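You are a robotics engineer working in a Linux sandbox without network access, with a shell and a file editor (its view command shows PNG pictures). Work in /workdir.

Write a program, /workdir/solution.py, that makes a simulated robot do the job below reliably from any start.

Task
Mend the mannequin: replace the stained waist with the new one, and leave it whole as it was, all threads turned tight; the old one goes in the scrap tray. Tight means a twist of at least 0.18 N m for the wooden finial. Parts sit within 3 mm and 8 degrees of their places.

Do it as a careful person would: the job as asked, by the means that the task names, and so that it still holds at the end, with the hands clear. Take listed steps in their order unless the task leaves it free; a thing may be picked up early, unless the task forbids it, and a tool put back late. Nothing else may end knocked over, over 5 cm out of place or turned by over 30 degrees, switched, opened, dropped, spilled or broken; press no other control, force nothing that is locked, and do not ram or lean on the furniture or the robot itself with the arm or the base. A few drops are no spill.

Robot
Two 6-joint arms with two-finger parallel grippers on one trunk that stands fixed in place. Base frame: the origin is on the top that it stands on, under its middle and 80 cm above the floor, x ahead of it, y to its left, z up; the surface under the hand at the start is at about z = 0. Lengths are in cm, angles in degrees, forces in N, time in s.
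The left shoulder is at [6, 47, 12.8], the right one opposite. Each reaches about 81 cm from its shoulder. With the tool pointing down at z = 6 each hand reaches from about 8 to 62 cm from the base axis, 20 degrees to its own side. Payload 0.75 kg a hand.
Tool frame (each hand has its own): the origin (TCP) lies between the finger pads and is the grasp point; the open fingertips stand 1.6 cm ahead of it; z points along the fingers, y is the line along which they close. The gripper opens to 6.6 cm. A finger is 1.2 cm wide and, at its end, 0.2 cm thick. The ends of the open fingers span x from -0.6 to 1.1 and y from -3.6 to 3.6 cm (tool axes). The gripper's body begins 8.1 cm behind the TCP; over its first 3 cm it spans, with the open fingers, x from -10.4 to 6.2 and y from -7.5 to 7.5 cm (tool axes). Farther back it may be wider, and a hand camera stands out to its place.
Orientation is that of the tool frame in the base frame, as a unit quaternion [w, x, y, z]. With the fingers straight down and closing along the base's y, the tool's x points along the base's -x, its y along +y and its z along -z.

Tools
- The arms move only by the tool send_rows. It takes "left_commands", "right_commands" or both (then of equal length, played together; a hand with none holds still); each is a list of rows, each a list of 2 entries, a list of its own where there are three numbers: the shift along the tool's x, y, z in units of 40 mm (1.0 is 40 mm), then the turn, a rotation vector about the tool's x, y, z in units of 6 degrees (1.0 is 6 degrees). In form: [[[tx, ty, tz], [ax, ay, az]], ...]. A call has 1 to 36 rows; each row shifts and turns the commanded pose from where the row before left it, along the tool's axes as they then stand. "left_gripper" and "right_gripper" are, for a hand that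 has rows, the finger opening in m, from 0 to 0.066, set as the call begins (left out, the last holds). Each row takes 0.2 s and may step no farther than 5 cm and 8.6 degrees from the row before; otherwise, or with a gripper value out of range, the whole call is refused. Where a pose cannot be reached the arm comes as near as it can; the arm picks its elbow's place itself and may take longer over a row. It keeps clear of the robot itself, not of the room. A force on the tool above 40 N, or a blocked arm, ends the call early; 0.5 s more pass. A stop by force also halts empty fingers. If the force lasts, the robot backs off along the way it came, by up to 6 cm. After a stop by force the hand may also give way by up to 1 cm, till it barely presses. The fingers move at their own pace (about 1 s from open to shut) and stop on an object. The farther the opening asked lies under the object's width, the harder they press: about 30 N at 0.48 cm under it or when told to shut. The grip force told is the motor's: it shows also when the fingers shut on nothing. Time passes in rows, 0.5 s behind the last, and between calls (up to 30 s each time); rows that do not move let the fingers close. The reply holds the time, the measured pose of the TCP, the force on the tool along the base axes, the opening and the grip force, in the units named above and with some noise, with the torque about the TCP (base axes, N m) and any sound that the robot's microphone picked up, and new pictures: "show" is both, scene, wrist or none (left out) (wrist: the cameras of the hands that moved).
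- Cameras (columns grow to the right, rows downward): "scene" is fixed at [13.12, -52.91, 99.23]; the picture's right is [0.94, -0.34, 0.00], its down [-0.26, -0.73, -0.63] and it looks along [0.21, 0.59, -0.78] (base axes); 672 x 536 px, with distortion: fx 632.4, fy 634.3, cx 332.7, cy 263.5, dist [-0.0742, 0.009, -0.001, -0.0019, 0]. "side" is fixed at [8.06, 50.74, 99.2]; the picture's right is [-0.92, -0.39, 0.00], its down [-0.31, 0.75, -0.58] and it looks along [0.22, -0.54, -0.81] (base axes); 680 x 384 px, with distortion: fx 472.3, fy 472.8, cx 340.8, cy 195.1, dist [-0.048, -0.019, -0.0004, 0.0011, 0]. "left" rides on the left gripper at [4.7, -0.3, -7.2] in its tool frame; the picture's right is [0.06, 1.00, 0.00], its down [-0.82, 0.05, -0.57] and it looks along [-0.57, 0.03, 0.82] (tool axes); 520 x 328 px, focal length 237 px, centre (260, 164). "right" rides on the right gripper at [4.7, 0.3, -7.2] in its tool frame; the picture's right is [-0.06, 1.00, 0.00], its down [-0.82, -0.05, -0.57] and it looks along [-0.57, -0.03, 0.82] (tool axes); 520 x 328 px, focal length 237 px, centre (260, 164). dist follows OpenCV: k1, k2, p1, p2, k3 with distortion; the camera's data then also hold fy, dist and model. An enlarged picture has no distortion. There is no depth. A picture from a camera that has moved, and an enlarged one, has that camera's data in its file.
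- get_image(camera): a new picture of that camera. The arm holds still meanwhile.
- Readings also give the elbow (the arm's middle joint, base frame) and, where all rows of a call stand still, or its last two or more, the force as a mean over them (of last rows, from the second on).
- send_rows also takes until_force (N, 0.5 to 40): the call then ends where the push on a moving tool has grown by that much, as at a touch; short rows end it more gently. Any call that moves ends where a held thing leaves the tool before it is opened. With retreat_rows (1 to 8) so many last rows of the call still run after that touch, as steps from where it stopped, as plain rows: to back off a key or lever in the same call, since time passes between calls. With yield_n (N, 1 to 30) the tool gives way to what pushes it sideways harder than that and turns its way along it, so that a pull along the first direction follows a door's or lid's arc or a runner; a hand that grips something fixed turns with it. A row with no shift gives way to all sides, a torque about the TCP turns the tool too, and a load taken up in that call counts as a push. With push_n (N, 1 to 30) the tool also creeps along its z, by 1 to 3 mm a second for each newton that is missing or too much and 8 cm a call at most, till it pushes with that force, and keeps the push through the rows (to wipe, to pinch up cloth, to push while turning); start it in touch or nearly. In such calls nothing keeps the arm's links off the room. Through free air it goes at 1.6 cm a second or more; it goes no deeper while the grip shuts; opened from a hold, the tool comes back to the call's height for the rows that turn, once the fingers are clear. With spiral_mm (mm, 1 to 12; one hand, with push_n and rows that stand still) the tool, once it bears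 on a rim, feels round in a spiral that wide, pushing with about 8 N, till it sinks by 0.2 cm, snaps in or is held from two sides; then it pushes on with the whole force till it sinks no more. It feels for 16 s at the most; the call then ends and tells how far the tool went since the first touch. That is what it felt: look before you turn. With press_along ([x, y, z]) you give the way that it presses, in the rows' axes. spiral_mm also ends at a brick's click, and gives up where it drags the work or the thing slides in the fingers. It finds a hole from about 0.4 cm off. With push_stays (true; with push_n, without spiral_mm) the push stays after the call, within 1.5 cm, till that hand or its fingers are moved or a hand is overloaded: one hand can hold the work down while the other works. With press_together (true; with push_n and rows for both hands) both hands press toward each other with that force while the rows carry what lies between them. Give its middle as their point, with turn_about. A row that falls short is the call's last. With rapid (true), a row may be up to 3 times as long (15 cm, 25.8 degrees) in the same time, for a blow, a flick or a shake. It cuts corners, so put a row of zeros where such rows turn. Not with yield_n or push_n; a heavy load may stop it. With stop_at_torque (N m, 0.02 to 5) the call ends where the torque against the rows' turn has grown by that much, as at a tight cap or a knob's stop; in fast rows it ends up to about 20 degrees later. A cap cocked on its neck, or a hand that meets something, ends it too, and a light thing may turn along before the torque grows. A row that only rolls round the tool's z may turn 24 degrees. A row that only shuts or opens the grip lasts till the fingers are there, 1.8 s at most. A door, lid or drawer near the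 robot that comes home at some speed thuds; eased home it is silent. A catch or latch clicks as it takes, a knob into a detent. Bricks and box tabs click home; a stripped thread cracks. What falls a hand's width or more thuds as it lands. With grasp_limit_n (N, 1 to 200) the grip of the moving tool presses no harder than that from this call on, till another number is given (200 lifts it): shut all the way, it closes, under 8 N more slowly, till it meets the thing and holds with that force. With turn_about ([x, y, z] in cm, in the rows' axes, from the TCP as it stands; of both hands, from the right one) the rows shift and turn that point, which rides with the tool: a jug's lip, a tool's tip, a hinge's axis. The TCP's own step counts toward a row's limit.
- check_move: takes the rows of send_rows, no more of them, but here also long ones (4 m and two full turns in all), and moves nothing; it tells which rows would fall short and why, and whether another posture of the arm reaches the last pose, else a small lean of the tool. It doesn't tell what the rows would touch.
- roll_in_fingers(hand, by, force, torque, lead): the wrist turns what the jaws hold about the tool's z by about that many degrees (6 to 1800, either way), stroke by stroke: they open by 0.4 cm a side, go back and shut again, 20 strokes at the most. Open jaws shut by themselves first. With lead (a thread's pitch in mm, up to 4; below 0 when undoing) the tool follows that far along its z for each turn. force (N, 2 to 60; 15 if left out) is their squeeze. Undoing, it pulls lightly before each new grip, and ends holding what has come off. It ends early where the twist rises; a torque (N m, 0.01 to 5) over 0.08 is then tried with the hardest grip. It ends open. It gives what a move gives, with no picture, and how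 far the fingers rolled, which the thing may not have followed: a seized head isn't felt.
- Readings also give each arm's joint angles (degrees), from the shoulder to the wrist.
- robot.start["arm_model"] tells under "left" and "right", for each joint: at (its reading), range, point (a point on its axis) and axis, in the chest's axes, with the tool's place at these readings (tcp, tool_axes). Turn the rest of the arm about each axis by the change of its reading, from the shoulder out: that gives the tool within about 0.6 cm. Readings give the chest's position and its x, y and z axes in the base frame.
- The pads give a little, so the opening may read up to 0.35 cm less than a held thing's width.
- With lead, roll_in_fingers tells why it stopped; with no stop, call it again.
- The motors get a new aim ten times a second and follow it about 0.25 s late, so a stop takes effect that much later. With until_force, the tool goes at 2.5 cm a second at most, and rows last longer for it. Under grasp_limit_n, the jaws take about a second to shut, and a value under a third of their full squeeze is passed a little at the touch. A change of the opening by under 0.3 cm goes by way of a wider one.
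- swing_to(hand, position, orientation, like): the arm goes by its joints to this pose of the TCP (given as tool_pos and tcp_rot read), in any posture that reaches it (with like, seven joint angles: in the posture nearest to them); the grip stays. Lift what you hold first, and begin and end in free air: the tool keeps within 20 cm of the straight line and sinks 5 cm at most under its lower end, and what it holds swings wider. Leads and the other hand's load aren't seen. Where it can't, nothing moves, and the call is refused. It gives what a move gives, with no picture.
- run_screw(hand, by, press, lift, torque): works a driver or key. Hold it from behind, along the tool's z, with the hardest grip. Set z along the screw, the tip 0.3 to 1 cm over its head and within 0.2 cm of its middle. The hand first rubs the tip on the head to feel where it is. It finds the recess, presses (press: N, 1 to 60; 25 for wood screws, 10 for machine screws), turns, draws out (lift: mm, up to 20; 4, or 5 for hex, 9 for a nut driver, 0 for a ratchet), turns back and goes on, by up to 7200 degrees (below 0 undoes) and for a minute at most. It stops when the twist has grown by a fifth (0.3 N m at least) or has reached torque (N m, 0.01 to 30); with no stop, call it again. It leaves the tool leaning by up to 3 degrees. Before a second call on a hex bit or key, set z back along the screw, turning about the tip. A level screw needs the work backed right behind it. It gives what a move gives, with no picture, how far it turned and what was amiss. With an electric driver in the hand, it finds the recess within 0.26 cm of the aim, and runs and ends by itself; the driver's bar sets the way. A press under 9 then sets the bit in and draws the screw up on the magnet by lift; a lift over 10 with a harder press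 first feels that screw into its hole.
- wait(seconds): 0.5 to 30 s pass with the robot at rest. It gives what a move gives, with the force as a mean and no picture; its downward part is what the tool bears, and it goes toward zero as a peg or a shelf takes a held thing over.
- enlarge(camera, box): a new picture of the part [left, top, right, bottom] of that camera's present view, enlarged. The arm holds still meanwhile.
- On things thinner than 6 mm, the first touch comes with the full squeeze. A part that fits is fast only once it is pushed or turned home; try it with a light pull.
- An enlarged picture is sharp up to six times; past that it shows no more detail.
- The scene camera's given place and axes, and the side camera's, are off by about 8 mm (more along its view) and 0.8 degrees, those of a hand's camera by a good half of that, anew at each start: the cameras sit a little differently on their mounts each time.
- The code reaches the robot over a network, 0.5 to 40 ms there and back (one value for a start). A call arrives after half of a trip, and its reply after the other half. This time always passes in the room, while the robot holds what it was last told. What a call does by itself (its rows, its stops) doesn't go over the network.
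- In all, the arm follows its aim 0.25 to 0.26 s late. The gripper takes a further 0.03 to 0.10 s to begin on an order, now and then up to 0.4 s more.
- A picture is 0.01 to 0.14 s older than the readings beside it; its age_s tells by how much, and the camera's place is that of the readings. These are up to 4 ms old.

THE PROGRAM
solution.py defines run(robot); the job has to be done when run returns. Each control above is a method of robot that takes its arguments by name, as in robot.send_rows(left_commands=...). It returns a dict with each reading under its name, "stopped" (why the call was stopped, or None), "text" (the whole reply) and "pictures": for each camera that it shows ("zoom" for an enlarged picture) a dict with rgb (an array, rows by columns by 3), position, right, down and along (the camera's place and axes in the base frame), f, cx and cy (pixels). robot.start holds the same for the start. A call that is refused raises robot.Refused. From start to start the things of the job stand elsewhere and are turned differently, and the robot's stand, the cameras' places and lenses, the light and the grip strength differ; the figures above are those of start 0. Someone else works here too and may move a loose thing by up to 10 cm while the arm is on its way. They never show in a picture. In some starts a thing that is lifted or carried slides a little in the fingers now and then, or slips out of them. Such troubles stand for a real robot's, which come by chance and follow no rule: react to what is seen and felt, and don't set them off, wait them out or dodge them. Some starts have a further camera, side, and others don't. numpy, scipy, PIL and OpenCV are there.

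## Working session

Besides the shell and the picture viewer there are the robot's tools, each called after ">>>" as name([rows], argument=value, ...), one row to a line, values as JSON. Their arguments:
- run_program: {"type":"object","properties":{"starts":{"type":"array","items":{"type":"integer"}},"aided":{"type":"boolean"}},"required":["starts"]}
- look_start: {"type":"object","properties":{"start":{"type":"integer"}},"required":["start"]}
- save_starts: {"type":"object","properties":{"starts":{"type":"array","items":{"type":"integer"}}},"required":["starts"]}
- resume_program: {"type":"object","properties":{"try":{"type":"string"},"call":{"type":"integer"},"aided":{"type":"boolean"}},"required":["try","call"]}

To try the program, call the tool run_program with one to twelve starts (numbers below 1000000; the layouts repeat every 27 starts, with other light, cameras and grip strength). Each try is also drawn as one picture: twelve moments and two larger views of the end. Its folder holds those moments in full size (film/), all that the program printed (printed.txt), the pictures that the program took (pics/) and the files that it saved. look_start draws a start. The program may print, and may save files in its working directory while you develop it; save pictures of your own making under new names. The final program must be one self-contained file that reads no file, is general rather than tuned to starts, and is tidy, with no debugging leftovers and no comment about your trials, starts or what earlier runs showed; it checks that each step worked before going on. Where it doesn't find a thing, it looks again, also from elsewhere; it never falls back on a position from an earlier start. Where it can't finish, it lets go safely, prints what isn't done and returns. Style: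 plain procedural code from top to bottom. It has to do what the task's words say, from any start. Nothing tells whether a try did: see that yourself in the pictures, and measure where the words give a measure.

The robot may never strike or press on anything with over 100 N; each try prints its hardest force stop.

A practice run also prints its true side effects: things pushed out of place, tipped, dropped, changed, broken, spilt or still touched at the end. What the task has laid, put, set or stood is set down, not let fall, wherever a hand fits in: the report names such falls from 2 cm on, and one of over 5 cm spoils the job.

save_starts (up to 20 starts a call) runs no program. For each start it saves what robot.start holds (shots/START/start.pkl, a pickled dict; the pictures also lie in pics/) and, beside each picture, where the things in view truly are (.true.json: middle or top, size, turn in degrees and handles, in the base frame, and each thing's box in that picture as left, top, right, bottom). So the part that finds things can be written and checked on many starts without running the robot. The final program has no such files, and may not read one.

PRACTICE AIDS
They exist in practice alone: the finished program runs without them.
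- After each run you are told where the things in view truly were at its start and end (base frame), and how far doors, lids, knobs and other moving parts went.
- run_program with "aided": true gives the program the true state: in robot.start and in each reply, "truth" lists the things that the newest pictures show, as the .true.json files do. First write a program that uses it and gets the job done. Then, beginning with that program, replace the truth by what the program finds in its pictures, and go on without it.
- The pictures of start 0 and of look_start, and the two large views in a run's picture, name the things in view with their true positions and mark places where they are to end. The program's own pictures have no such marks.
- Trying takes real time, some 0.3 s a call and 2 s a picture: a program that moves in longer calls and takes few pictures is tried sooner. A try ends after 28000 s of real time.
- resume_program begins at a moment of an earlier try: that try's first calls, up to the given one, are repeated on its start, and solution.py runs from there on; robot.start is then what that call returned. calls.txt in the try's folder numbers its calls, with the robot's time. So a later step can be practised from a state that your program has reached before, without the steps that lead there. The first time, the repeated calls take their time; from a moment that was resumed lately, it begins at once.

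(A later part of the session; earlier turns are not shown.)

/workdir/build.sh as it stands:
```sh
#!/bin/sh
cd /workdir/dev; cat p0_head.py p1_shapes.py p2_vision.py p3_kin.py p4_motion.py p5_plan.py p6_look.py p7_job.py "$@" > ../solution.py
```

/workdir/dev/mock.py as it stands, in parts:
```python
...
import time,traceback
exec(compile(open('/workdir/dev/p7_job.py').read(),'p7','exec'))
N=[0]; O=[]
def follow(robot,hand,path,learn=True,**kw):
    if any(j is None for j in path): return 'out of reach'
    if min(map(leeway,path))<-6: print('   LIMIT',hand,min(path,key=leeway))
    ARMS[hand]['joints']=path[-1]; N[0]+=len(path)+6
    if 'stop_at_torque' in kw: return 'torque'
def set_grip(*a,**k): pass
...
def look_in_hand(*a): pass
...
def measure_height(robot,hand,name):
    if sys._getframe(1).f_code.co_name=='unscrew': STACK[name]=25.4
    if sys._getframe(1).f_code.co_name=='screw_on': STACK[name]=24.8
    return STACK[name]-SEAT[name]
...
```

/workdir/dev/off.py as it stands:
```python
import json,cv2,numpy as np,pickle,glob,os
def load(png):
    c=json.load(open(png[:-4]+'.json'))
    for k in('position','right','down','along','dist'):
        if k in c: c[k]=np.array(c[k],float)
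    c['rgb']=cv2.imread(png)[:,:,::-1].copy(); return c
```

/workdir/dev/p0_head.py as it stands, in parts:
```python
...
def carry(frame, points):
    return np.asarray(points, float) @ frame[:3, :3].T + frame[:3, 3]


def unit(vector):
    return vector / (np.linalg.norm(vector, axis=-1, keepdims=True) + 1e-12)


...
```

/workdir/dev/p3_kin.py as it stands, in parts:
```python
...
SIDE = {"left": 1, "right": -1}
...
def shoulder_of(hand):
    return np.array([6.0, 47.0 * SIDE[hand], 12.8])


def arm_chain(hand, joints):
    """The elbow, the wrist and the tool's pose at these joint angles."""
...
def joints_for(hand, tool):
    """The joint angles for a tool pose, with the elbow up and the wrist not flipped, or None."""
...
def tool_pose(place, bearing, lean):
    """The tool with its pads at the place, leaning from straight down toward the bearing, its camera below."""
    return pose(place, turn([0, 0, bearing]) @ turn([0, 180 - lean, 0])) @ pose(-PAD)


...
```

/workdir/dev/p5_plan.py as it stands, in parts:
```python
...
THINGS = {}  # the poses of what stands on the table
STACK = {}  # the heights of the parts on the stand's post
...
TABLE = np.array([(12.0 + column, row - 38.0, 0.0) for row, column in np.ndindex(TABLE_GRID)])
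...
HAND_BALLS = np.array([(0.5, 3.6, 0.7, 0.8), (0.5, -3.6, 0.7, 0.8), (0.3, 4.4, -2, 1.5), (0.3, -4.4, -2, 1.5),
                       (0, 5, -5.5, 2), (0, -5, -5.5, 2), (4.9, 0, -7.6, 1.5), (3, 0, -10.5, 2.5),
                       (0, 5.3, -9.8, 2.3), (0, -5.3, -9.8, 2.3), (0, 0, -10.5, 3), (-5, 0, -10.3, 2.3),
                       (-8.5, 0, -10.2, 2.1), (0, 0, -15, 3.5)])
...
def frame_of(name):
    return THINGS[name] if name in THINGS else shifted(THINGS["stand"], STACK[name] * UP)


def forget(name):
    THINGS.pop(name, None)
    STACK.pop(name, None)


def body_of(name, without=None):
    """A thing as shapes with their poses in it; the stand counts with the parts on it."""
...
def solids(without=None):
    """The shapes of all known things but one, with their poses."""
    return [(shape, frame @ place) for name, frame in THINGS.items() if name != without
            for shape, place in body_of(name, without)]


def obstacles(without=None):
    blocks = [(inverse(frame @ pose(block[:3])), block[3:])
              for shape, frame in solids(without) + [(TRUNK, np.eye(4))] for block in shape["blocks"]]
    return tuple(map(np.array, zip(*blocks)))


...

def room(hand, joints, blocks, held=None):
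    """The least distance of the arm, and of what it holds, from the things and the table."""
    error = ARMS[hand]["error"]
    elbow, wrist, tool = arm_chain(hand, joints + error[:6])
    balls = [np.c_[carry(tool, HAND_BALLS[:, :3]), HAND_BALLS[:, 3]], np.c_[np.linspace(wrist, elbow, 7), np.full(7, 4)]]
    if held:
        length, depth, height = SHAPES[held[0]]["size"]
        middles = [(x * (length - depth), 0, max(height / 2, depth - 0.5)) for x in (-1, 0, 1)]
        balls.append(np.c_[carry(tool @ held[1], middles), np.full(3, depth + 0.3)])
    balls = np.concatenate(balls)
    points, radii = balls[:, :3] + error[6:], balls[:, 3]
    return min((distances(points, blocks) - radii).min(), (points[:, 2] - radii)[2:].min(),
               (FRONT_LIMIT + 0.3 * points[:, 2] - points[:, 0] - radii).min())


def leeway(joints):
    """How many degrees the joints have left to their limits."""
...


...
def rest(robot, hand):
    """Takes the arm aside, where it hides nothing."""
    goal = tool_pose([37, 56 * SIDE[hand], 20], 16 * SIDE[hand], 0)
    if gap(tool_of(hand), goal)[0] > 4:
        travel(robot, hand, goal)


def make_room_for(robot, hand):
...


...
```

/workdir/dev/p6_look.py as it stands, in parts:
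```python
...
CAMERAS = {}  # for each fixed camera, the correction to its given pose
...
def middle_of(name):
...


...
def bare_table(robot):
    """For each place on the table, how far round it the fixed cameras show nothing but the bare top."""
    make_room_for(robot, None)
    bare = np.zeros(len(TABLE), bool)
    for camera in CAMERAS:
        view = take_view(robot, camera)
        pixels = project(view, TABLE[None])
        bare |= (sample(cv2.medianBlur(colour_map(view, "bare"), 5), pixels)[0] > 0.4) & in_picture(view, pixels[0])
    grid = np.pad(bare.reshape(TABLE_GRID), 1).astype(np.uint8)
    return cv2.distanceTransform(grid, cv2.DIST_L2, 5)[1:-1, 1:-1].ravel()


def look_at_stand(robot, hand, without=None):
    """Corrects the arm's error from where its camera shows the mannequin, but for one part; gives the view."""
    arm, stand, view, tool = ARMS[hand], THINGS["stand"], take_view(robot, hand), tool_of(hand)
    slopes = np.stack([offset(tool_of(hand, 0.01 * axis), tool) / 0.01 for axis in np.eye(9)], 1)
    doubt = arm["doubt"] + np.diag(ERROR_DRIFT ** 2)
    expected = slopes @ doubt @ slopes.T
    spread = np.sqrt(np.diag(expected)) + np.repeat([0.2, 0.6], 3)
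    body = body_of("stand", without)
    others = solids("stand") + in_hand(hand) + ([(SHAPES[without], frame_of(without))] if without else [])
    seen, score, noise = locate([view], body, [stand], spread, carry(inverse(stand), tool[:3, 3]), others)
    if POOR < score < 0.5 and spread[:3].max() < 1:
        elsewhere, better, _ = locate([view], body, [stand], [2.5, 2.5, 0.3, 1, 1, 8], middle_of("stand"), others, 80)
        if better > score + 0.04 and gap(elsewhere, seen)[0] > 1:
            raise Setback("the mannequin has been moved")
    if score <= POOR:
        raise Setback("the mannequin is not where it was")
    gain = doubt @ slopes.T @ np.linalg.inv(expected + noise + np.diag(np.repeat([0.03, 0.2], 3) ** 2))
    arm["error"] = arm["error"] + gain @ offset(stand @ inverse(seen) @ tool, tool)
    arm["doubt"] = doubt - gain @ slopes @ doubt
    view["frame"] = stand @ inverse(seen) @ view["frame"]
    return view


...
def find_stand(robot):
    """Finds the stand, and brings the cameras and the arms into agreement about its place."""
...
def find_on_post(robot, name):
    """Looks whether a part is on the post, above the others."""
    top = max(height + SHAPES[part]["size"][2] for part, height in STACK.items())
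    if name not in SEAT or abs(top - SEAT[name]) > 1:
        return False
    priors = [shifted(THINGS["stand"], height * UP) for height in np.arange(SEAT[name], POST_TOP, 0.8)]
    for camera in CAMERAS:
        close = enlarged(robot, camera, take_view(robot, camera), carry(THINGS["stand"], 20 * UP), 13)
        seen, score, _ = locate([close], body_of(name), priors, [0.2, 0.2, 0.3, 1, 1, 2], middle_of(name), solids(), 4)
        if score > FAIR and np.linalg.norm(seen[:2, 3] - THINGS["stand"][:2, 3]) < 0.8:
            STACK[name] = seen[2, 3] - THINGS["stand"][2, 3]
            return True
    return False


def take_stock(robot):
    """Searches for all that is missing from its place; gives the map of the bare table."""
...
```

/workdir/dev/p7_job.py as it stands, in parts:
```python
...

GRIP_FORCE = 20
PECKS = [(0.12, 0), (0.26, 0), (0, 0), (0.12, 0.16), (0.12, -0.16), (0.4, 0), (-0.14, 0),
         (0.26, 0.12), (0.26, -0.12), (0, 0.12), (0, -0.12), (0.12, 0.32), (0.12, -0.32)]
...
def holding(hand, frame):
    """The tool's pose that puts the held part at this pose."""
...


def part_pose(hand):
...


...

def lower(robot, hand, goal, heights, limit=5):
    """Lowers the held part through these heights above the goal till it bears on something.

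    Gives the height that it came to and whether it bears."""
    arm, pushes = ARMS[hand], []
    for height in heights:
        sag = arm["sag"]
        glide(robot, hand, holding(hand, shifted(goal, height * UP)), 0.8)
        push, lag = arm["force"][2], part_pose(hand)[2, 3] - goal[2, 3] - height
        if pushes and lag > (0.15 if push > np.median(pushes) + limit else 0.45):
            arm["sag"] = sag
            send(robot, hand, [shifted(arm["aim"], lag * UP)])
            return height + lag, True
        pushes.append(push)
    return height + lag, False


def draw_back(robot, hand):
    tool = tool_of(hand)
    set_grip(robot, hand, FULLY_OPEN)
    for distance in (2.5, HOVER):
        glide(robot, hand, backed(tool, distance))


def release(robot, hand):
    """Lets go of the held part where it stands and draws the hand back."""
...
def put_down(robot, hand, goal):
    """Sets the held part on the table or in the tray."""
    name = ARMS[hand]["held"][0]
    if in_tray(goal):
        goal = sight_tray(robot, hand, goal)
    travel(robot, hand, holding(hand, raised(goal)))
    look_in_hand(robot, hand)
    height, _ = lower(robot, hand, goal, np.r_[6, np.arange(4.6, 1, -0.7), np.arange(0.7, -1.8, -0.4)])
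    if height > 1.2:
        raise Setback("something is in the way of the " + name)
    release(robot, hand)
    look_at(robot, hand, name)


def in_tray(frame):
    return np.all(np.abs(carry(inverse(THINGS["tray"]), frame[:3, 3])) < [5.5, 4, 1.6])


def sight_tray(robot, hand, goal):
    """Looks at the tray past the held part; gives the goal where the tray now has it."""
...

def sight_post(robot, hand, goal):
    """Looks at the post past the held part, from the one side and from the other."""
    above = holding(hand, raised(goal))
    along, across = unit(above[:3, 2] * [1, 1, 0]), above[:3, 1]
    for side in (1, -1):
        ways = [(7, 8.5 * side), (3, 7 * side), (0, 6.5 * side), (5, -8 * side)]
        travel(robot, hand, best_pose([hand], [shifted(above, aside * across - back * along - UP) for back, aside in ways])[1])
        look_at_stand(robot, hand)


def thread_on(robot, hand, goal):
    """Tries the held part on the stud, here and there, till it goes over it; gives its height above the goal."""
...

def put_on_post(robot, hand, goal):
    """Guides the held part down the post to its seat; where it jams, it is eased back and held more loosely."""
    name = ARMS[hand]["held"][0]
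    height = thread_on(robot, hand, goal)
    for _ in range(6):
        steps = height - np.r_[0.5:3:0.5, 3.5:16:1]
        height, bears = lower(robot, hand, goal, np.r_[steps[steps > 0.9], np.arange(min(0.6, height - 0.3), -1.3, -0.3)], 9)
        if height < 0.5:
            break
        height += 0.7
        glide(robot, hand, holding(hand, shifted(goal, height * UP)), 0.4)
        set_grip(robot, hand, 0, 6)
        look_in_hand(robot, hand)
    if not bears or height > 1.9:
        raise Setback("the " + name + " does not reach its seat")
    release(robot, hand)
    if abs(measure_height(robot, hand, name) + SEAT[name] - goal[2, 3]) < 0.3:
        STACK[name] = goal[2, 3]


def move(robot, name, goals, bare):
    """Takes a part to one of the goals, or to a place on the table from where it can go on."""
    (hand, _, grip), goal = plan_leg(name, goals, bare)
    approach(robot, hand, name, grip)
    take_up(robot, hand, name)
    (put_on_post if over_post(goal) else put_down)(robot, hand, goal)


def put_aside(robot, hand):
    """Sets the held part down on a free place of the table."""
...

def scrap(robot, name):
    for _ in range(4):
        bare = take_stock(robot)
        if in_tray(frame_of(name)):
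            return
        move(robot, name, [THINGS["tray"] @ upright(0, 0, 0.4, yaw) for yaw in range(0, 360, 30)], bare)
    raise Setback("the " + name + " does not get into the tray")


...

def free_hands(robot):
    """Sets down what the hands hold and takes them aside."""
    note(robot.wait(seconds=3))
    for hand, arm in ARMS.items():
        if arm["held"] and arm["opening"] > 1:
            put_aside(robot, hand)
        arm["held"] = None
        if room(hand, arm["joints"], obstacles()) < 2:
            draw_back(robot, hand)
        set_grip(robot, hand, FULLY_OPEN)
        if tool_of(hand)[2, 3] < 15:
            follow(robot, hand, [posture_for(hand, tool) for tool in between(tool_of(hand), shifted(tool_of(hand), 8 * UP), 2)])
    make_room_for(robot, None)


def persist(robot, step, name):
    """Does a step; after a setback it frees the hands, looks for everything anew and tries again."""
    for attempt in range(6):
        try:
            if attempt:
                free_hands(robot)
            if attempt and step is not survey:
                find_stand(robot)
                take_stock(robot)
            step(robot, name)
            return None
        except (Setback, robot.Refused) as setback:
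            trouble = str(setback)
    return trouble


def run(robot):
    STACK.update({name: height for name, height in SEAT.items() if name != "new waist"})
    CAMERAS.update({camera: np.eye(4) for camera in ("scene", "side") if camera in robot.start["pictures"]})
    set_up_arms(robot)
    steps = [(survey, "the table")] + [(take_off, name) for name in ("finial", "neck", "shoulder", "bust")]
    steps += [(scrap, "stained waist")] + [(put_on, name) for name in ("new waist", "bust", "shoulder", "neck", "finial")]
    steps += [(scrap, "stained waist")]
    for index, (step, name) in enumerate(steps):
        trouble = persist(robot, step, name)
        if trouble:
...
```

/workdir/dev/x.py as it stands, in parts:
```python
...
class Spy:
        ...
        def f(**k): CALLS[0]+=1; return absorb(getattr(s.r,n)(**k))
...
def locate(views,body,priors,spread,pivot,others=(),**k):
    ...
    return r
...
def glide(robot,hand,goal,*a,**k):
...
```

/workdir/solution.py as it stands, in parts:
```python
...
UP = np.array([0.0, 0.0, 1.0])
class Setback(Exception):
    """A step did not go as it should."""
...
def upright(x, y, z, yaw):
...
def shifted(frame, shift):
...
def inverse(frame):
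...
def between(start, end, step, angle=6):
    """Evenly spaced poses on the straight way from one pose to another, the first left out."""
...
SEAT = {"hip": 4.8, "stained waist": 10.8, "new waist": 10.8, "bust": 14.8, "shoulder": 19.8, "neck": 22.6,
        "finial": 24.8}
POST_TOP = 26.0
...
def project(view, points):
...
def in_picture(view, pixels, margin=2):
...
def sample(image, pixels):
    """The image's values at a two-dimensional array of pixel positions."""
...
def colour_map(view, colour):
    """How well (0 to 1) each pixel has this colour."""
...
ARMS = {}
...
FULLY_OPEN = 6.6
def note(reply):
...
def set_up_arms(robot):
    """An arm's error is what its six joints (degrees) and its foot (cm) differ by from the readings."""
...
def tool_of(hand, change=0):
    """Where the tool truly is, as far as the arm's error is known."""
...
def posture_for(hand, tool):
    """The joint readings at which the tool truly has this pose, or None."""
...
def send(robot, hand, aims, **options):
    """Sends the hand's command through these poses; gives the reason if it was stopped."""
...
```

View /workdir/v/a.png

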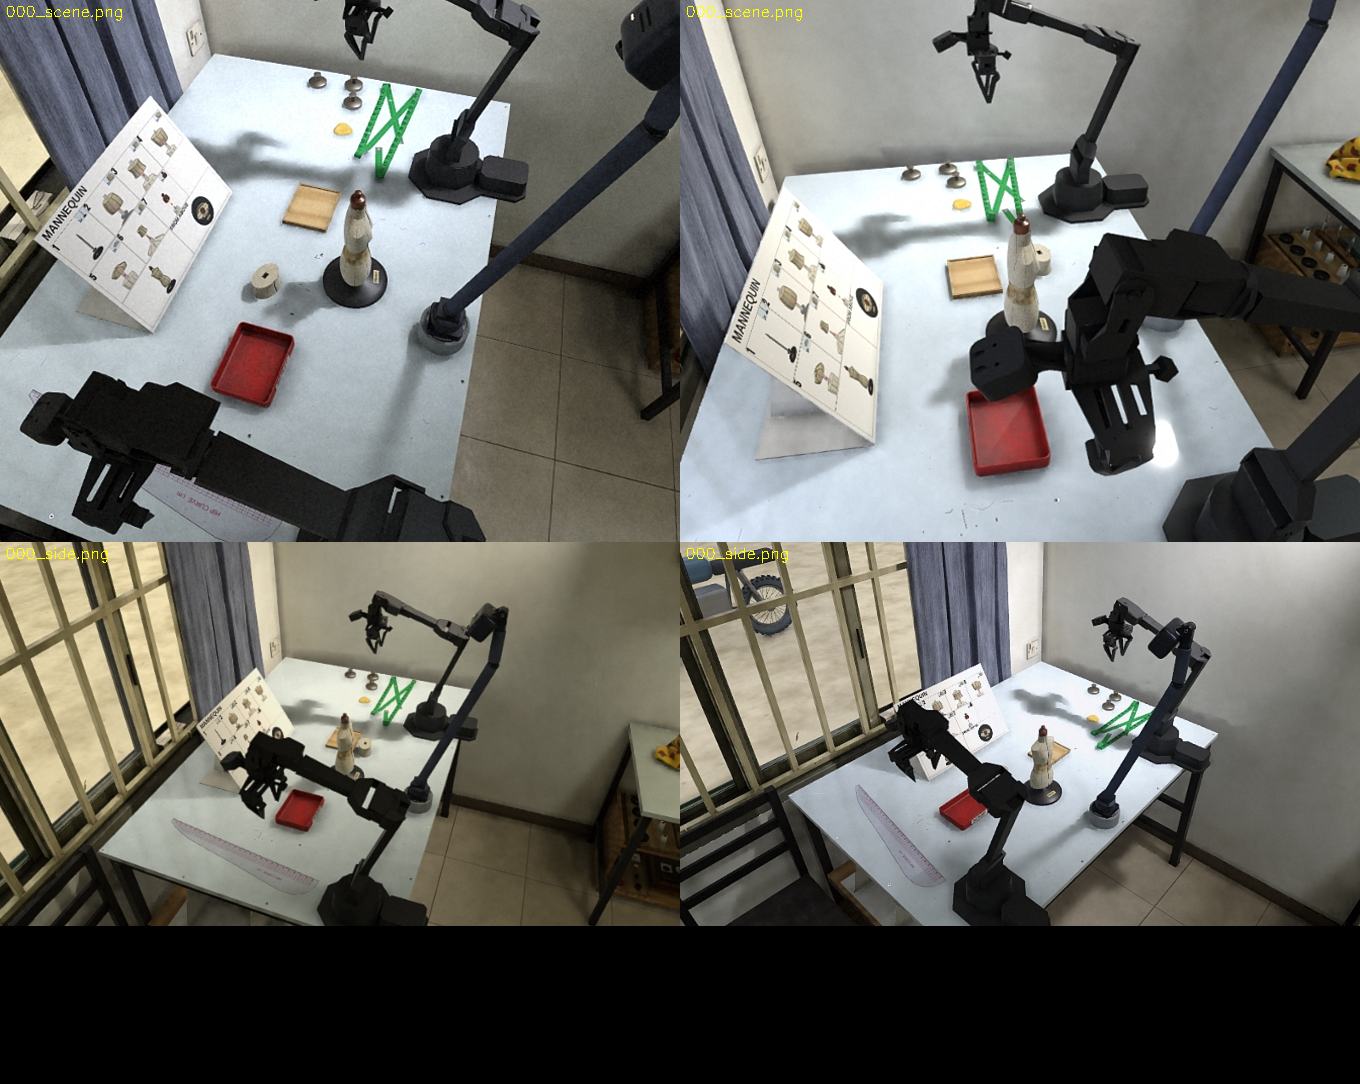

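```bash
cd /workdir && cat > dev/r1.py <<'E'
exec(open('/workdir/dev/vis.py').read())
fs=sorted(glob.glob('shots/*/pics/000_scene.json'),key=lambda f:int(f.split('/')[1]))+sorted(glob.glob('runs/017*/pics/000_scene.json'))
eyes=np.array([json.load(open(f))['position'] for f in fs])
P=TABLE[(TABLE[:,0]<52)&(abs(TABLE[:,1])<=32)][::3]
def hid(eye,hand,j):
    e,w,t=arm_chain(hand,j)
    B=np.concatenate([np.c_[carry(t,HAND_BALLS[:,:3]),HAND_BALLS[:,3]],np.c_[np.linspace(w,e,9),np.full(9,4)],np.c_[np.linspace(shoulder_of(hand),e,9),np.full(9,3)]])
    d=unit(P-eye); v=B[:,:3]-eye
    dist=np.linalg.norm(np.cross(d[:,None],v[None]),axis=-1)
    return (dist<B[:,3]).any(1).mean()
C=[([37,56,20],16,0),([22,52,16],17,0),([22,47,20],0,0),([19,50,16],13,0),([48,58,12],15,0),([55,60,14],15,30),([30,60,14],28,0),([24,58,14],31,0),([45,55,22],12,45)]
R=[]
for p,b,l in C:
    row=[]
    for eye in eyes:
        hand='left' if eye[1]>0 else 'right'; s=SIDE[hand]
        j=joints_for(hand,tool_pose([p[0],p[1]*s,p[2]],b*s,l)); row.append(hid(eye,hand,j))
    R.append(row); print(p,b,l,j.round(0),'leeway',round(leeway(j)),'mean %.2f max %.2f'%(np.mean(row),np.max(row)),np.sort(row)[-6:])
print(np.sort(np.min(R,0))[-6:])
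E
python3 dev/r1.py
```

```text
[37, 56, 20] 16 0 [ 16.  -6. 100.  -0.  86.   0.] leeway 36 mean 0.02 max 0.32 [0.06 0.06 0.08 0.11 0.11 0.32]
[22, 52, 16] 17 0 [ 17. -35. 133.  -0.  83.   0.] leeway 22 mean 0.04 max 0.28 [0.1  0.11 0.13 0.24 0.25 0.28]
[22, 47, 20] 0 0 [  0. -37. 126.   0.  91.   0.] leeway 29 mean 0.05 max 0.36 [0.12 0.12 0.15 0.16 0.18 0.36]
[19, 50, 16] 13 0 [ 13. -43. 137.   0.  87.  -0.] leeway 18 mean 0.03 max 0.25 [0.06 0.08 0.08 0.18 0.18 0.25]
[48, 58, 12] 15 0 [15. 17. 86.  0. 77. -0.] leeway 45 mean 0.00 max 0.07 [0.   0.   0.   0.01 0.06 0.07]
[55, 60, 14] 15 30 [15. 12. 95.  0. 43. -0.] leeway 33 mean 0.01 max 0.12 [0.   0.01 0.01 0.02 0.06 0.12]
[30, 60, 14] 28 0 [ 28. -13. 119.  -0.  74.   0.] leeway 36 mean 0.03 max 0.37 [0.07 0.07 0.07 0.07 0.1  0.37]
[24, 58, 14] 31 0 [ 31. -25. 130.  -0.  76.   0.] leeway 25 mean 0.05 max 0.30 [0.12 0.13 0.13 0.22 0.27 0.3 ]
[45, 55, 22] 12 45 [ 11. -19. 120.   1.  34.  -1.] leeway 24 mean 0.04 max 0.39 [0.1  0.1  0.11 0.11 0.15 0.39]
[0.   0.   0.   0.   0.01 0.07]
```

```bash
cd /workdir/runs && awk -F'[][ ]' '{c=$2+0} c>=318 && c<=470' 017_start100/log.txt | cut -c1-150 | grep -v "glide approach\|glide settle\|find_on" | head -130
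```

```text
[318 t629]       glide lift z10.9 [ 0.06  0.03 -0.04] 0.4 F [ 0.4  0.5 -5.5] g 4.65
[319 t629]    #59 look_in_hand left new waist 0.72 [ 0.01  0.02 -0.03] [-0.  -0.7  0. ] 0.3s new waist [49.3, -7.4, 9.3] y119.0 t0
[322 t638]    #60 look_in_hand left new waist 0.68 [ 0.01 -0.01 -0.01] [-0.1 -0.   0.1] 0.3s new waist [49.1, 30.9, 9.9] y-91.0 t3
[323 t640]       glide lower z9.3 [-0.07 -0.09 -0.03] 1.3 F [ 2.1 -1.9  3.5] g 4.65
[324 t641]       glide lower z7.9 [-0.04  0.01 -0.05] 0.1 F [-5.1  3.5  0.2] g 4.65
[325 t643]       glide lower z7.2 [ 0.03 -0.01  0.19] 0.2 F [1.3 0.  3. ] g 4.65
[326 t644]       glide lower z6.5 [ 0.   -0.02  0.1 ] 0.2 F [ 1.5 -0.9  3.1] g 4.65
[327 t646]       glide lower z5.8 [ 0.06 -0.03 -0.02] 0.2 F [ 0.9 -1.6  2.1] g 4.65
[328 t647]       glide lower z5.1 [-0.02  0.02  0.01] 0.2 F [ 2.  -1.7  1.8] g 4.65
[329 t648]       glide lower z4.4 [-0.08  0.02 -0.21] 0.5 F [-9.   6.1  0.6] g 4.65
[330 t650]       glide lower z4.0 [ 0.04 -0.05  0.13] 0.1 F [ 4.7 -4.1 -0.5] g 4.65
[331 t651]       glide lower z3.6 [ 0.02 -0.01 -0.  ] 0.1 F [ 2.4 -2.1  2.6] g 4.65
[332 t652]       glide lower z3.2 [ 0.04 -0.02  0.21] 0.2 F [ 0.4 -1.   5.2] g 4.65
[333 t654]       glide lower z2.8 [-0.   -0.09  0.52] 0.8 F [ 2.6 -3.1 12.5] g 4.65
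[334 t654] lower left -> (np.float64(0.03), True)
[336 t657]       glide draw_back z5.2 [-0.08  0.08 -0.12] 0.4 F [-10.8   6.8   1.1] g 6.61
[337 t659]       glide draw_back z9.1 [-0.03  0.01 -0.19] 0.6 F [-9.4  8.2 -0.4] g 6.61
[338 t659]    #61 look_at left new waist 0.64 [0.17 0.16 0.07] [ 0.7 -0.2 -0.3] 0.3s new waist [49.3, 31.5, 2.0] y-90.0 t0
[341 t664] plan_leg new waist -> ('left', 58, array([22.17, -6.6 , 10.8 ]), -109)
[343 t669]    #62 look_at left new waist 0.67 [-0.54 -0.34 -0.28] [-0.5  0.5  0.8] 0.3s new waist [49.3, 31.5, 2.0] y-90.0 t0
[346 t673]    #63 look_at left new waist 0.68 [ 0.02  0.04 -0.05] [-0.1  0.3 -0.3] 0.3s new waist [49.3, 31.5, 2.0] y-90.0 t0
[348 t676] grasp left new waist -> 4.65
[349 t678]       glide lift z4.1 [-0.21  0.03 -0.39] 1.1 F [-0.3  0.4 -6.5] g 4.65
[350 t680]       glide lift z7.4 [ 0.03  0.02 -0.06] 0.2 F [ 1.3 -0.1 -6.2] g 4.65
[351 t682]       glide lift z10.8 [ 0.01  0.01 -0.  ] 0.2 F [-1.1 -0.4 -6.4] g 4.65
[352 t682]    #64 look_in_hand left new waist 0.82 [ 0.    0.01 -0.1 ] [ 0.3  0.1 -0.9] 0.3s new waist [49.2, 31.5, 9.7] y-90.0 t0
[354 t686]    #65 look_at_stand left stand 0.61 [ 0.14 -0.04  0.07] [ 0.  -0.1  0.5] 0.3s stand [21.3, -6.9, 13.0] y-109.0 t0
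[356 t689]    #66 look_at_stand left stand 0.74 [ 0.01 -0.12 -0.  ] [-0.  -0.1  0.3] 0.4s stand [21.3, -6.9, 13.0] y-109.0 t0
[358 t692]    #67 look_in_hand left new waist 0.74 [ 0.01 -0.   -0.02] [-0.1  0.1  0.1] 0.3s new waist [21.3, -6.7, 30.4] y-110.0 t0
[359 t694]       glide lower z30.5 [ 0.13 -0.04  0.18] 0.3 F [-1.   0.   1.8] g 4.65
[360 t695]       glide lower z29.9 [-0.06 -0.08 -0.1 ] 0.1 F [ 5.3 -7.7  2.9] g 4.65
[361 t697]       glide lower z29.5 [-0.04  0.03  0.24] 0.2 F [ 1.5 -2.9  1. ] g 4.65
[362 t698]       glide lower z29.2 [-0.03 -0.01  0.25] 0.5 F [ 0.9 -3.1  4.2] g 4.65
[363 t699]       glide lower z29.0 [ 0.    0.02 -0.13] 0.1 F [ 3.3 -5.4  2.5] g 4.65
[364 t701]       glide lower z28.7 [ 0.1   0.01 -0.15] 0.3 F [1.6 0.2 1.7] g 4.65
[364 t701] lower left -> (np.float64(14.55), False)
[364 t701] thread_on left -> 14.550551563432403
[365 t702]       glide lower z28.1 [-0.07 -0.02  0.09] 0.2 F [ 2.5 -5.5  3.5] g 4.65
[366 t703]       glide lower z27.6 [-0.02  0.05  0.06] 0.2 F [ 2.1 -3.3  3.1] g 4.65
[367 t705]       glide lower z27.1 [ 0.01 -0.08  0.1 ] 0.2 F [ 0.8 -1.   3.3] g 4.65
[368 t706]       glide lower z26.6 [ 0.02  0.01 -0.14] 0.3 F [ 2.7 -4.3  2.6] g 4.65
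[369 t707]       glide lower z26.1 [-0.02  0.04  0.1 ] 0.1 F [-0.8 -0.2  2.7] g 4.65
[370 t709]       glide lower z25.1 [-0.   -0.05 -0.05] 0.1 F [ 0.  -1.3  3.6] g 4.65
[371 t710]       glide lower z24.1 [-0.08 -0.   -0.19] 0.3 F [ 1.5 -0.7  2.9] g 4.65
[372 t712]       glide lower z23.1 [0.01 0.02 0.17] 0.3 F [ 0.1 -0.8  3.1] g 4.65
[373 t713]       glide lower z22.1 [-0.02  0.    0.09] 0.1 F [ 0.  -0.8  4.4] g 4.65
[374 t715]       glide lower z21.1 [-0.02  0.03 -0.01] 0.3 F [-0.1 -0.9  3.5] g 4.65
[375 t716]       glide lower z20.1 [-0.07 -0.06  0.04] 0.2 F [-0.2  0.7  3.6] g 4.65
[376 t718]       glide lower z19.1 [-0.07  0.05  0.01] 0.4 F [ 1.1 -3.2  3.3] g 4.65
[377 t720]       glide lower z18.1 [-0.06  0.06 -0.16] 0.1 F [-2.   2.   2.8] g 4.65
[378 t721]       glide lower z17.1 [-0.07  0.05 -0.06] 0.4 F [-1.5  1.7  3.3] g 4.65
[379 t722]       glide lower z16.1 [-0.08 -0.03  0.21] 0.2 F [-0.5  1.9  4.2] g 4.65
[380 t724]       glide lower z15.1 [-0.1  -0.01  0.14] 0.2 F [-3.4  6.7  5.5] g 4.65
[381 t725]       glide lower z14.6 [-0.09 -0.02  0.53] 0.5 F [-3.8 10.8 10.2] g 4.65
[382 t726] lower left -> (np.float64(1.13), True)
[383 t728]       glide put_on_post z15.9 [-0.07  0.01 -0.77] 0.7 F [-0.3 -2.8 -7. ] g 4.65
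[385 t729]    #68 look_in_hand left new waist 0.81 [-0.01  0.01 -0.02] [-0.3 -0.2  0.2] 0.3s new waist [21.3, -6.9, 14.0] y-109.0 t1
[386 t731]       glide lower z15.4 [-0.05  0.01 -0.07] 0.3 F [-1.9  0.1 -3.3] g 4.68
[387 t732]       glide lower z14.6 [-0.07 -0.05  0.69] 0.6 F [-2.   5.4  7.7] g 4.68
[388 t733] lower left -> (np.float64(1.3), True)
[389 t735]       glide put_on_post z16.0 [-0.07  0.03 -0.33] 0.2 F [-1.  -1.2 -5.5] g 4.68
[391 t735]    #69 look_in_hand left new waist 0.82 [-0.    0.   -0.01] [-0.2 -0.1 -0.1] 0.2s new waist [21.3, -6.9, 14.5] y-109.0 t1
[392 t737]       glide lower z15.5 [-0.08  0.01  0.25] 0.2 F [-4.2  6.1  1.2] g 4.68
[393 t738]       glide lower z15.0 [-0.09 -0.04  0.74] 0.9 F [-2.8  6.1  6.9] g 4.68
[394 t739] lower left -> (np.float64(1.75), True)
[395 t741]       glide put_on_post z16.5 [-0.06  0.02 -0.37] 0.3 F [-1.5 -0.3 -6.2] g 4.68
[397 t741]    #70 look_in_hand left new waist 0.81 [ 0.  0. -0.] [-0.1  0.4 -0.1] 0.3s new waist [21.3, -6.9, 14.9] y-109.0 t1
[398 t743]       glide lower z16.0 [-0.06 -0.04  0.23] 0.1 F [-2.1  1.3  0.9] g 4.68
[399 t744]       glide lower z15.5 [-0.06 -0.04  0.7 ] 0.5 F [-2.4  3.7  4.8] g 4.68
[400 t745] lower left -> (np.float64(2.16), True)
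[401 t747]       glide put_on_post z16.9 [-0.04  0.03 -0.14] 0.2 F [-1.6 -3.1 -6.4] g 4.68
[403 t748]    #71 look_in_hand left new waist 0.82 [ 0.01 -0.    0.01] [ 0.1  0.3 -0. ] 0.3s new waist [21.3, -6.9, 15.6] y-110.0 t0
[404 t749]       glide lower z16.4 [-0.07 -0.04  0.4 ] 0.3 F [-0.8  0.2  3.8] g 4.68
[405 t751]       glide lower z15.9 [-0.09 -0.06  0.88] 0.6 F [-2.6  7.5  9.3] g 4.68
[406 t751] lower left -> (np.float64(2.74), True)
[407 t753]       glide put_on_post z17.5 [-0.06 -0.   -0.52] 0.4 F [-1.6 -0.9 -6.9] g 4.68
[409 t754]    #72 look_in_hand left new waist 0.84 [ 0.01 -0.   -0.02] [-0.4  0.3 -0.2] 0.3s new waist [21.3, -6.9, 15.8] y-109.0 t1
[410 t756]       glide lower z17.0 [-0.04  0.02  0.24] 0.2 F [-7.1  8.2 -1.4] g 4.68
[411 t757]       glide lower z16.5 [-0.08 -0.07  0.74] 0.7 F [-2.4  6.6  7.4] g 4.68
[412 t758] lower left -> (np.float64(3.19), True)
[413 t759]       glide put_on_post z17.9 [-0.06 -0.02 -0.42] 0.5 F [-2.  -1.2 -7.5] g 4.68
[415 t760]    #73 look_in_hand left new waist 0.83 [ 0.   -0.   -0.02] [-0.1  0.4 -0.2] 0.2s new waist [21.3, -6.9, 16.3] y-109.0 t1
[415 t760] SETBACK the new waist does not reach its seat ['put_on', 'move', 'put_on_post']
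[417 t765]       glide lift z18.7 [-0.03  0.01 -0.14] 0.2 F [-2.7 -1.1 -6.7] g 4.68
[418 t768]       glide lift z22.0 [ 0.   -0.    0.01] 0.1 F [-1.6  0.4 -7.7] g 4.68
[419 t770]       glide lift z25.2 [ 0.03 -0.04  0.16] 0.5 F [-0.6 -1.9 -5.8] g 4.68
[420 t772]       glide lift z28.5 [0.22 0.06 0.26] 0.6 F [-0.4 -1.6 -5.1] g 4.68
[421 t774]       glide lift z31.7 [0.5  0.11 0.16] 0.6 F [-3.9  6.9 -4.5] g 4.59
[426 t784]    #74 look_in_hand left new waist 0.86 [ 0.37 -0.   -0.41] [ 0.8 -3.1  0.8] 0.2s new waist [47.8, -1.5, 9.2] y-91.0 t2
[427 t786]       glide lower z9.3 [ 0.12  0.17 -0.1 ] 0.5 F [-9.7  7.7  0.8] g 4.56
[428 t787]       glide lower z7.9 [ 0.1  -0.05  0.19] 0.4 F [ 1.3 -0.2  3. ] g 4.56
[429 t789]       glide lower z7.2 [ 0.02  0.03 -0.01] 0.3 F [ 2.7 -1.4  2.6] g 4.56
[430 t790]       glide lower z6.5 [-0.01 -0.   -0.06] 0.3 F [-2.6  1.7  2.3] g 4.56
[431 t792]       glide lower z5.8 [-0.05 -0.06 -0.07] 0.4 F [ 0.7 -1.   2.9] g 4.56
[432 t793]       glide lower z5.1 [ 0.12 -0.1   0.13] 0.2 F [-0.3  0.8  2.5] g 4.56
[433 t794]       glide lower z4.4 [-0.07  0.01  0.05] 0.1 F [ 2.  -1.6  3.2] g 4.56
[434 t796]       glide lower z4.0 [0.06 0.06 0.04] 0.4 F [-4.6  4.3  1.8] g 4.56
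[435 t797]       glide lower z3.6 [-0.08  0.03 -0.16] 0.3 F [-8.   5.8  2.6] g 4.56
[436 t798]       glide lower z3.2 [-0.04  0.01  0.03] 0.4 F [-9.   5.9  3.2] g 4.56
[437 t800]       glide lower z2.8 [ 0.05 -0.11  0.4 ] 0.5 F [-1.5  2.2  6. ] g 4.56
[438 t801]       glide lower z2.4 [ 0.12 -0.19  0.73] 0.9 F [-3.7  3.9  9.3] g 4.59
[439 t802] lower left -> (np.float64(-0.17), True)
[441 t805]       glide draw_back z4.5 [-0.03  0.07 -0.86] 0.4 F [10.3 -8.  -5.3] g 6.58
[442 t806]       glide draw_back z7.6 [-0.05 -0.   -0.  ] 0.4 F [10.1 -6.  -5.3] g 6.58
[443 t806]    #75 look_at left new waist 0.70 [-0.05 -0.08  0.12] [-0.2  0.1 -0.6] 0.3s new waist [47.5, -2.6, 2.0] y-90.0 t0
[449 t815]    #76 spot scene stand 0.78 [0.19 0.38 0.03] [-0.  -0.  -3.7] 1.3s stand [21.3, -6.9, 13.0] y-109.0 t0
[449 t815] faced_by_tape stand -> -109
[449 t815] find stand -> (array([22.21, -6.59,  0.  ]), -109, 'stand [21.3, -6.9, 13.0] y-109.0 t0')
[451 t823]    #77 look_at_stand left stand 0.65 [ 0.07 -0.41  0.16] [-0.1 -0.6  0.8] 0.5s stand [21.3, -6.9, 13.0] y-109.0 t0
[453 t828]    #78 look_at_stand left stand 0.71 [-0.1   0.14  0.05] [-0.1  0.3 -0.4] 0.4s stand [21.3, -6.9, 13.0] y-109.0 t0
[453 t828] acquaint left -> [-0.55  0.71 -0.09  3.01  2.46  1.79  1.44  0.33  0.18]
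[456 t837]    #79 look_at_stand right stand 0.67 [-0.05 -0.06 -0.02] [ 0.1 -0.  -0. ] 0.4s stand [21.3, -6.9, 13.0] y-109.0 t0
[458 t843]    #80 look_at_stand right stand 0.78 [0.14 0.03 0.15] [-0.1  0.3  0.3] 0.4s stand [21.3, -6.9, 13.0] y-109.0 t0
[458 t843] acquaint right -> [-0.25 -0.03  0.52 -0.74  0.33 -4.37  0.93  0.57  0.05]
[463 t850] plan_leg new waist -> ('left', 58, array([22.17, -6.6 , 10.8 ]), -109)
[465 t855]    #81 look_at left new waist 0.68 [ 0.33  0.37 -0.15] [-0.4  0.1  0.2] 0.2s new waist [47.5, -2.6, 2.0] y-90.0 t0
[468 t859]    #82 look_at left new waist 0.74 [-0.01  0.12  0.03] [-0.9  0.1  0. ] 0.2s new waist [47.5, -2.6, 2.0] y-90.0 t0
```

```bash
cd /workdir && python3 - <<'E'
import re
def sub(f,a,b):
    s=open('dev/'+f).read(); assert s.count(a)==1,(f,a,s.count(a)); open('dev/'+f,'w').write(s.replace(a,b))
sub('p6_look.py','''        elsewhere, better, _ = locate([view], body, [stand], [2.5, 2.5, 0.3, 1, 1, 8], middle_of("stand"), others, 80)
''','''        elsewhere, better, _ = locate([view], body, [stand], [2.5, 2.5, 0.3, 1, 1, 8], middle_of("stand"), others,
                                      tries=80)
''')
sub('p6_look.py','''        seen, score, _ = locate([close], body_of(name), priors, [0.2, 0.2, 0.3, 1, 1, 2], middle_of(name), solids(), 4)
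''','''        seen, score, _ = locate([close], body_of(name), priors, [0.2, 0.2, 0.3, 1, 1, 2], middle_of(name), solids(),
                                tries=4)
''')
sub('p5_plan.py','''def room(hand, joints, blocks, held=None):
    """The least distance of the arm, and of what it holds, from the things and the table."""
    error = ARMS[hand]["error"]
''','''def arm_balls(hand, joints, held=None):
    """The middles and radii of balls that enclose the hand, the forearm and what is held."""
    error = ARMS[hand]["error"]
''')
sub('p5_plan.py','''    points, radii = balls[:, :3] + error[6:], balls[:, 3]
    return min(''','''    return balls[:, :3] + error[6:], balls[:, 3]


def room(hand, joints, blocks, held=None):
    """The least distance of the arm, and of what it holds, from the things and the table."""
    points, radii = arm_balls(hand, joints, held)
    return min(''')
sub('p5_plan.py','tool_pose([37, 56 * SIDE[hand], 20], 16 * SIDE[hand], 0)','tool_pose([47, 57 * SIDE[hand], 14], 14 * SIDE[hand], 0)')
sub('p6_look.py','''        pixels = project(view, TABLE[None])
        bare |= (sample(cv2.medianBlur(colour_map(view, "bare"), 5), pixels)[0] > 0.4) & in_picture(view, pixels[0])
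''','''        pixels, eye = project(view, TABLE[None]), view["frame"][:3, 3]
        shown = in_picture(view, pixels[0])
        for hand, arm in ARMS.items():
            points, radii = arm_balls(hand, arm["joints"])
            shown &= np.all(np.linalg.norm(np.cross(unit(TABLE - eye)[:, None], points - eye), axis=-1) > radii + 1, 1)
        bare |= shown & (sample(cv2.medianBlur(colour_map(view, "bare"), 5), pixels)[0] > 0.4)
''')
s=open('dev/p7_job.py').read()
a=s.index('def in_tray(frame):'); b=s.index('def sight_post(')
s=s[:a]+s[b:]
s=s.replace('''    if in_tray(goal):
        goal = sight_tray(robot, hand, goal)
''','')
s=s.replace('''def scrap(robot, name):
    for _ in range(4):
        bare = take_stock(robot)
        if in_tray(frame_of(name)):
            return
''','''def scrap(robot, name):
    for _ in range(4):
        forget("tray")
        bare = take_stock(robot)
        if np.all(np.abs(carry(inverse(THINGS["tray"]), frame_of(name)[:3, 3])) < [5.5, 4, 1.6]):
            return
''').replace('''upright(0, 0, 0.4, yaw) for yaw in range(0, 360, 30)], bare)''','''upright(0, 0, 0.4, yaw) for yaw in range(0, 360, 30)], bare)''')
a=s.index('def lower('); b=s.index('def draw_back(')
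s=s[:a]+'''def lower(robot, hand, goal, heights, limit=5):
    """Lowers the held part through these heights above the goal till it bears on something with that force.

    Gives the height that it came to and whether it bears."""
    arm, pushes, bears = ARMS[hand], [], False
    for height in heights:
        sag = arm["sag"]
        glide(robot, hand, holding(hand, shifted(goal, height * UP)), 0.8)
        push, lag = arm["force"][2], part_pose(hand)[2, 3] - goal[2, 3] - height
        bears = bool(pushes) and lag > (0.15 if push > np.median(pushes) + limit else 0.09 * max(limit, 5))
        if bears:
            arm["sag"] = sag
            send(robot, hand, [shifted(arm["aim"], lag * UP)])
            return height + lag, True
        pushes.append(push)
    return part_pose(hand)[2, 3] - goal[2, 3], False


'''.replace('''    arm, pushes, bears = ARMS[hand], [], False''','''    arm, pushes = ARMS[hand], []''').replace('''        bears = bool(pushes) and lag > (0.15 if push > np.median(pushes) + limit else 0.09 * max(limit, 5))
        if bears:''','''        if pushes and lag > (0.15 if push > np.median(pushes) + limit else 0.09 * max(limit, 5)):''')+s[b:]
a=s.index('def put_on_post('); b=s.index('def move(')
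s=s[:a]+'''def put_on_post(robot, hand, goal):
    """Guides the held part down the post to its seat; where it jams, it is eased back and held more loosely."""
    name = ARMS[hand]["held"][0]
    height = thread_on(robot, hand, goal)
    for _ in range(4):
        steps = height - np.r_[0.5:3:0.5, 3.5:16:1]
        height, jammed = lower(robot, hand, goal, steps[steps > 0.7], 11)
        if not jammed or height < 1.5:
            break
        height = min(height + 1.2, POST_TOP - 0.4 - goal[2, 3])
        glide(robot, hand, holding(hand, shifted(goal, height * UP)), 0.4, learn=False)
        set_grip(robot, hand, 0, LOOSE_GRIP)
        look_in_hand(robot, hand)
    else:
        raise Setback("the " + name + " jams on the post")
    if not lower(robot, hand, goal, np.arange(height - 0.3, -1.3, -0.3), 7)[1]:
        raise Setback("the " + name + " does not meet its seat")
    release(robot, hand)
    if abs(measure_height(robot, hand, name) + SEAT[name] - goal[2, 3]) < 0.3:
        STACK[name] = goal[2, 3]


'''+s[b:]
s=s.replace('GRIP_FORCE = 20\n','GRIP_FORCE, LOOSE_GRIP = 20, 6\n')
a=s.index('def free_hands(')
s=s[:a]+'''def free_hands(robot):
    """Sets down what the hands hold and takes them aside."""
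    note(robot.wait(seconds=3))
    for hand, arm in ARMS.items():
        if arm["held"] and arm["opening"] > 1:
            put_aside(robot, hand)
        arm["held"] = None
        if room(hand, arm["joints"], obstacles()) < 2:
            draw_back(robot, hand)
        set_grip(robot, hand, FULLY_OPEN)
        if tool_of(hand)[2, 3] < 12:
            follow(robot, hand, [posture_for(hand, tool) for tool in between(tool_of(hand), shifted(tool_of(hand), 8 * UP), 2)])
    make_room_for(robot, None)


def let_go(robot):
    """Frees the hands at the end; a part for which there is no better place is set down where it is."""
    for attempt in range(4):
        try:
            for hand, arm in ARMS.items():
                if arm["held"] and attempt > 1:
                    frame = part_pose(hand)
                    lower(robot, hand, frame, -np.arange(0.5, frame[2, 3] + 2, 0.5))
                    release(robot, hand)
            return free_hands(robot)
        except (Setback, robot.Refused):
            continue


def persist(robot, step, name):
    """Does a step; after a setback it frees the hands, looks for everything anew and tries again.

    Gives the last setback if the step cannot be done."""
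    for attempt in range(6):
        try:
            if attempt:
                free_hands(robot)
            if attempt and step is not survey:
                find_stand(robot)
                take_stock(robot)
            step(robot, name)
            return None
        except (Setback, robot.Refused) as setback:
            trouble = str(setback)
    return trouble


def run(robot):
    STACK.update({name: height for name, height in SEAT.items() if name != "new waist"})
    CAMERAS.update({camera: np.eye(4) for camera in ("scene", "side") if camera in robot.start["pictures"]})
    set_up_arms(robot)
    steps = [(survey, "table", "look over")]
    steps += [(take_off, name, "take off") for name in ("finial", "neck", "shoulder", "bust")]
    steps += [(scrap, "stained waist", "scrap")]
    steps += [(put_on, name, "put on") for name in ("new waist", "bust", "shoulder", "neck", "finial")]
    steps += [(scrap, "stained waist", "check on")]
    for index, (step, name, _) in enumerate(steps):
        trouble = persist(robot, step, name)
        if trouble:
            let_go(robot)
            print(f"Stopped, as {trouble}. Not done:", ", ".join(f"{verb} the {what}" for _, what, verb in steps[index:]))
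            return
    print("The mannequin is mended.")
'''
open('dev/p7_job.py','w').write(s)
E
cat dev/mock.py | head -60; ./build.sh x.py && python3 -c "import ast;ast.parse(open('solution.py').read())"
```

```text
# kinematic dry run of the planner over the layouts
import sys; sys.path.insert(0,'/workdir/dev')
__file__='/workdir/dev/vis.py'; exec(open(__file__).read())
import time,traceback
exec(compile(open('/workdir/dev/p7_job.py').read(),'p7','exec'))
N=[0]; O=[]
def follow(robot,hand,path,learn=True,**kw):
    if any(j is None for j in path): return 'out of reach'
    if min(map(leeway,path))<-6: print('   LIMIT',hand,min(path,key=leeway))
    ARMS[hand]['joints']=path[-1]; N[0]+=len(path)+6
    if 'stop_at_torque' in kw: return 'torque'
def set_grip(*a,**k): pass
def grasp(*a): pass
def look_at(*a): pass
def look_in_hand(*a): pass
def look_at_stand(*a): pass
def comes_off(robot,hand,b): take_hold(robot,hand,b,4); return True
def measure_height(robot,hand,name):
    if sys._getframe(1).f_code.co_name=='unscrew': STACK[name]=25.4
    if sys._getframe(1).f_code.co_name=='screw_on': STACK[name]=24.8
    return STACK[name]-SEAT[name]
def lower(robot,hand,goal,heights,limit=0):
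    h=max(0,heights[-1]); glide(robot,hand,holding(hand,shifted(goal,h*UP))); return h,True
_plan_leg=plan_leg
def plan_leg(name,goals,bare):
    t=time.time(); (hand,lean,grip),goal=r=_plan_leg(name,goals,bare); e0=usable([(hand,lean,grip)],frame_of(name),obstacles(name))[0][0]; e1=usable([(hand,lean,grip)],goal,obstacles(name))[0][0]
    O.append('%s:%s%d(%d,%d)'%(name[:3],hand[0],round(np.degrees(np.arccos(-grip[2,2]))),e0,e1)+('' if over_post(goal) else '@%d,%d'%tuple(goal[:2,3]))+('[%.0fs]'%(time.time()-t) if time.time()-t>3 else '')); return r
_travel=travel
def travel(robot,hand,goal):
    t=time.time(); _travel(robot,hand,goal)
    if time.time()-t>2: O.append('{%.0fs}'%(time.time()-t))
def one(i,seed=0):
    global bare_table,take_stock
    s,T=shot(i); g=np.random.default_rng(i+100*seed); THINGS.clear(); STACK.clear(); STACK.update({n:z for n,z in SEAT.items() if n!='new waist'}); O.clear()
    for h in SIDE: ARMS[h]={'joints':joints_for(h,pose(s[h+'_tool_pos'],q2R(s[h+'_tcp_rot']))),'error':np.r_[g.normal(size=6)*[1,1,1,2,1.5,2],0,0,0],'held':None,'barred':[]}
    for h in SIDE: travel(None,h,tool_pose([24,38*SIDE[h],33],-25*SIDE[h],0))
    make_room_for(None,None)
    for n,tn in(('stand','mannequin stand'),('tray','scrap tray'),('new waist','waist')):
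        c=T[tn]['centre']; THINGS[n]=upright(c[0],c[1],c[2]-2 if n=='new waist' else 0,T[tn]['yaw'])
    b=T.get('spare part board',{'centre':[36,-15]})['centre']
    def bare_table(robot):
        make_room_for(None,None)
        bare=~((abs(TABLE[:,0]-b[0])<6.5)&(abs(TABLE[:,1]-b[1])<7.5))&(distances(TABLE+.5*UP,obstacles())>1)&(TABLE[:,1]>-33)
        bare&=distances(TABLE+.5*UP,(inverse(THINGS['tray'])[None],np.array([[7.5,6,2]])))>0
        v=view_of(s['pictures']['scene'])
        if seed: bare&=~hidden(TABLE,v['frame'][:3,3],solids())&in_picture(v,project(v,TABLE))
        return cv2.distanceTransform(np.pad(bare.reshape(TABLE_GRID),1).astype(np.uint8),cv2.DIST_L2,5)[1:-1,1:-1].ravel()
    take_stock=bare_table
    def shove(name):
        for _ in range(100):
            a=g.uniform(0,6.3); F=shifted(THINGS[name],g.uniform(4,10)*np.array([np.cos(a),np.sin(a),0]))@upright(0,0,0,g.uniform(-30,30))
            if distances(F[None,:3,3]+UP*.5,obstacles(name))[0]>SHAPES[name]['size'][0]+.5 and 14<F[0,3]<52: THINGS[name]=F; return
    t=time.time()
    try:
        for h in SIDE: acquaint(None,h)
        for n in('finial','neck','shoulder','bust'): take_off(None,n)
        O.append('fin@%d,%d'%tuple(THINGS['finial'][:2,3]))
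        scrap(None,'stained waist')
        for n in('new waist','bust','shoulder','neck','finial'):
            if seed and g.random()<(.7 if n=='new waist' else .2): shove(n); O.append('*')
```

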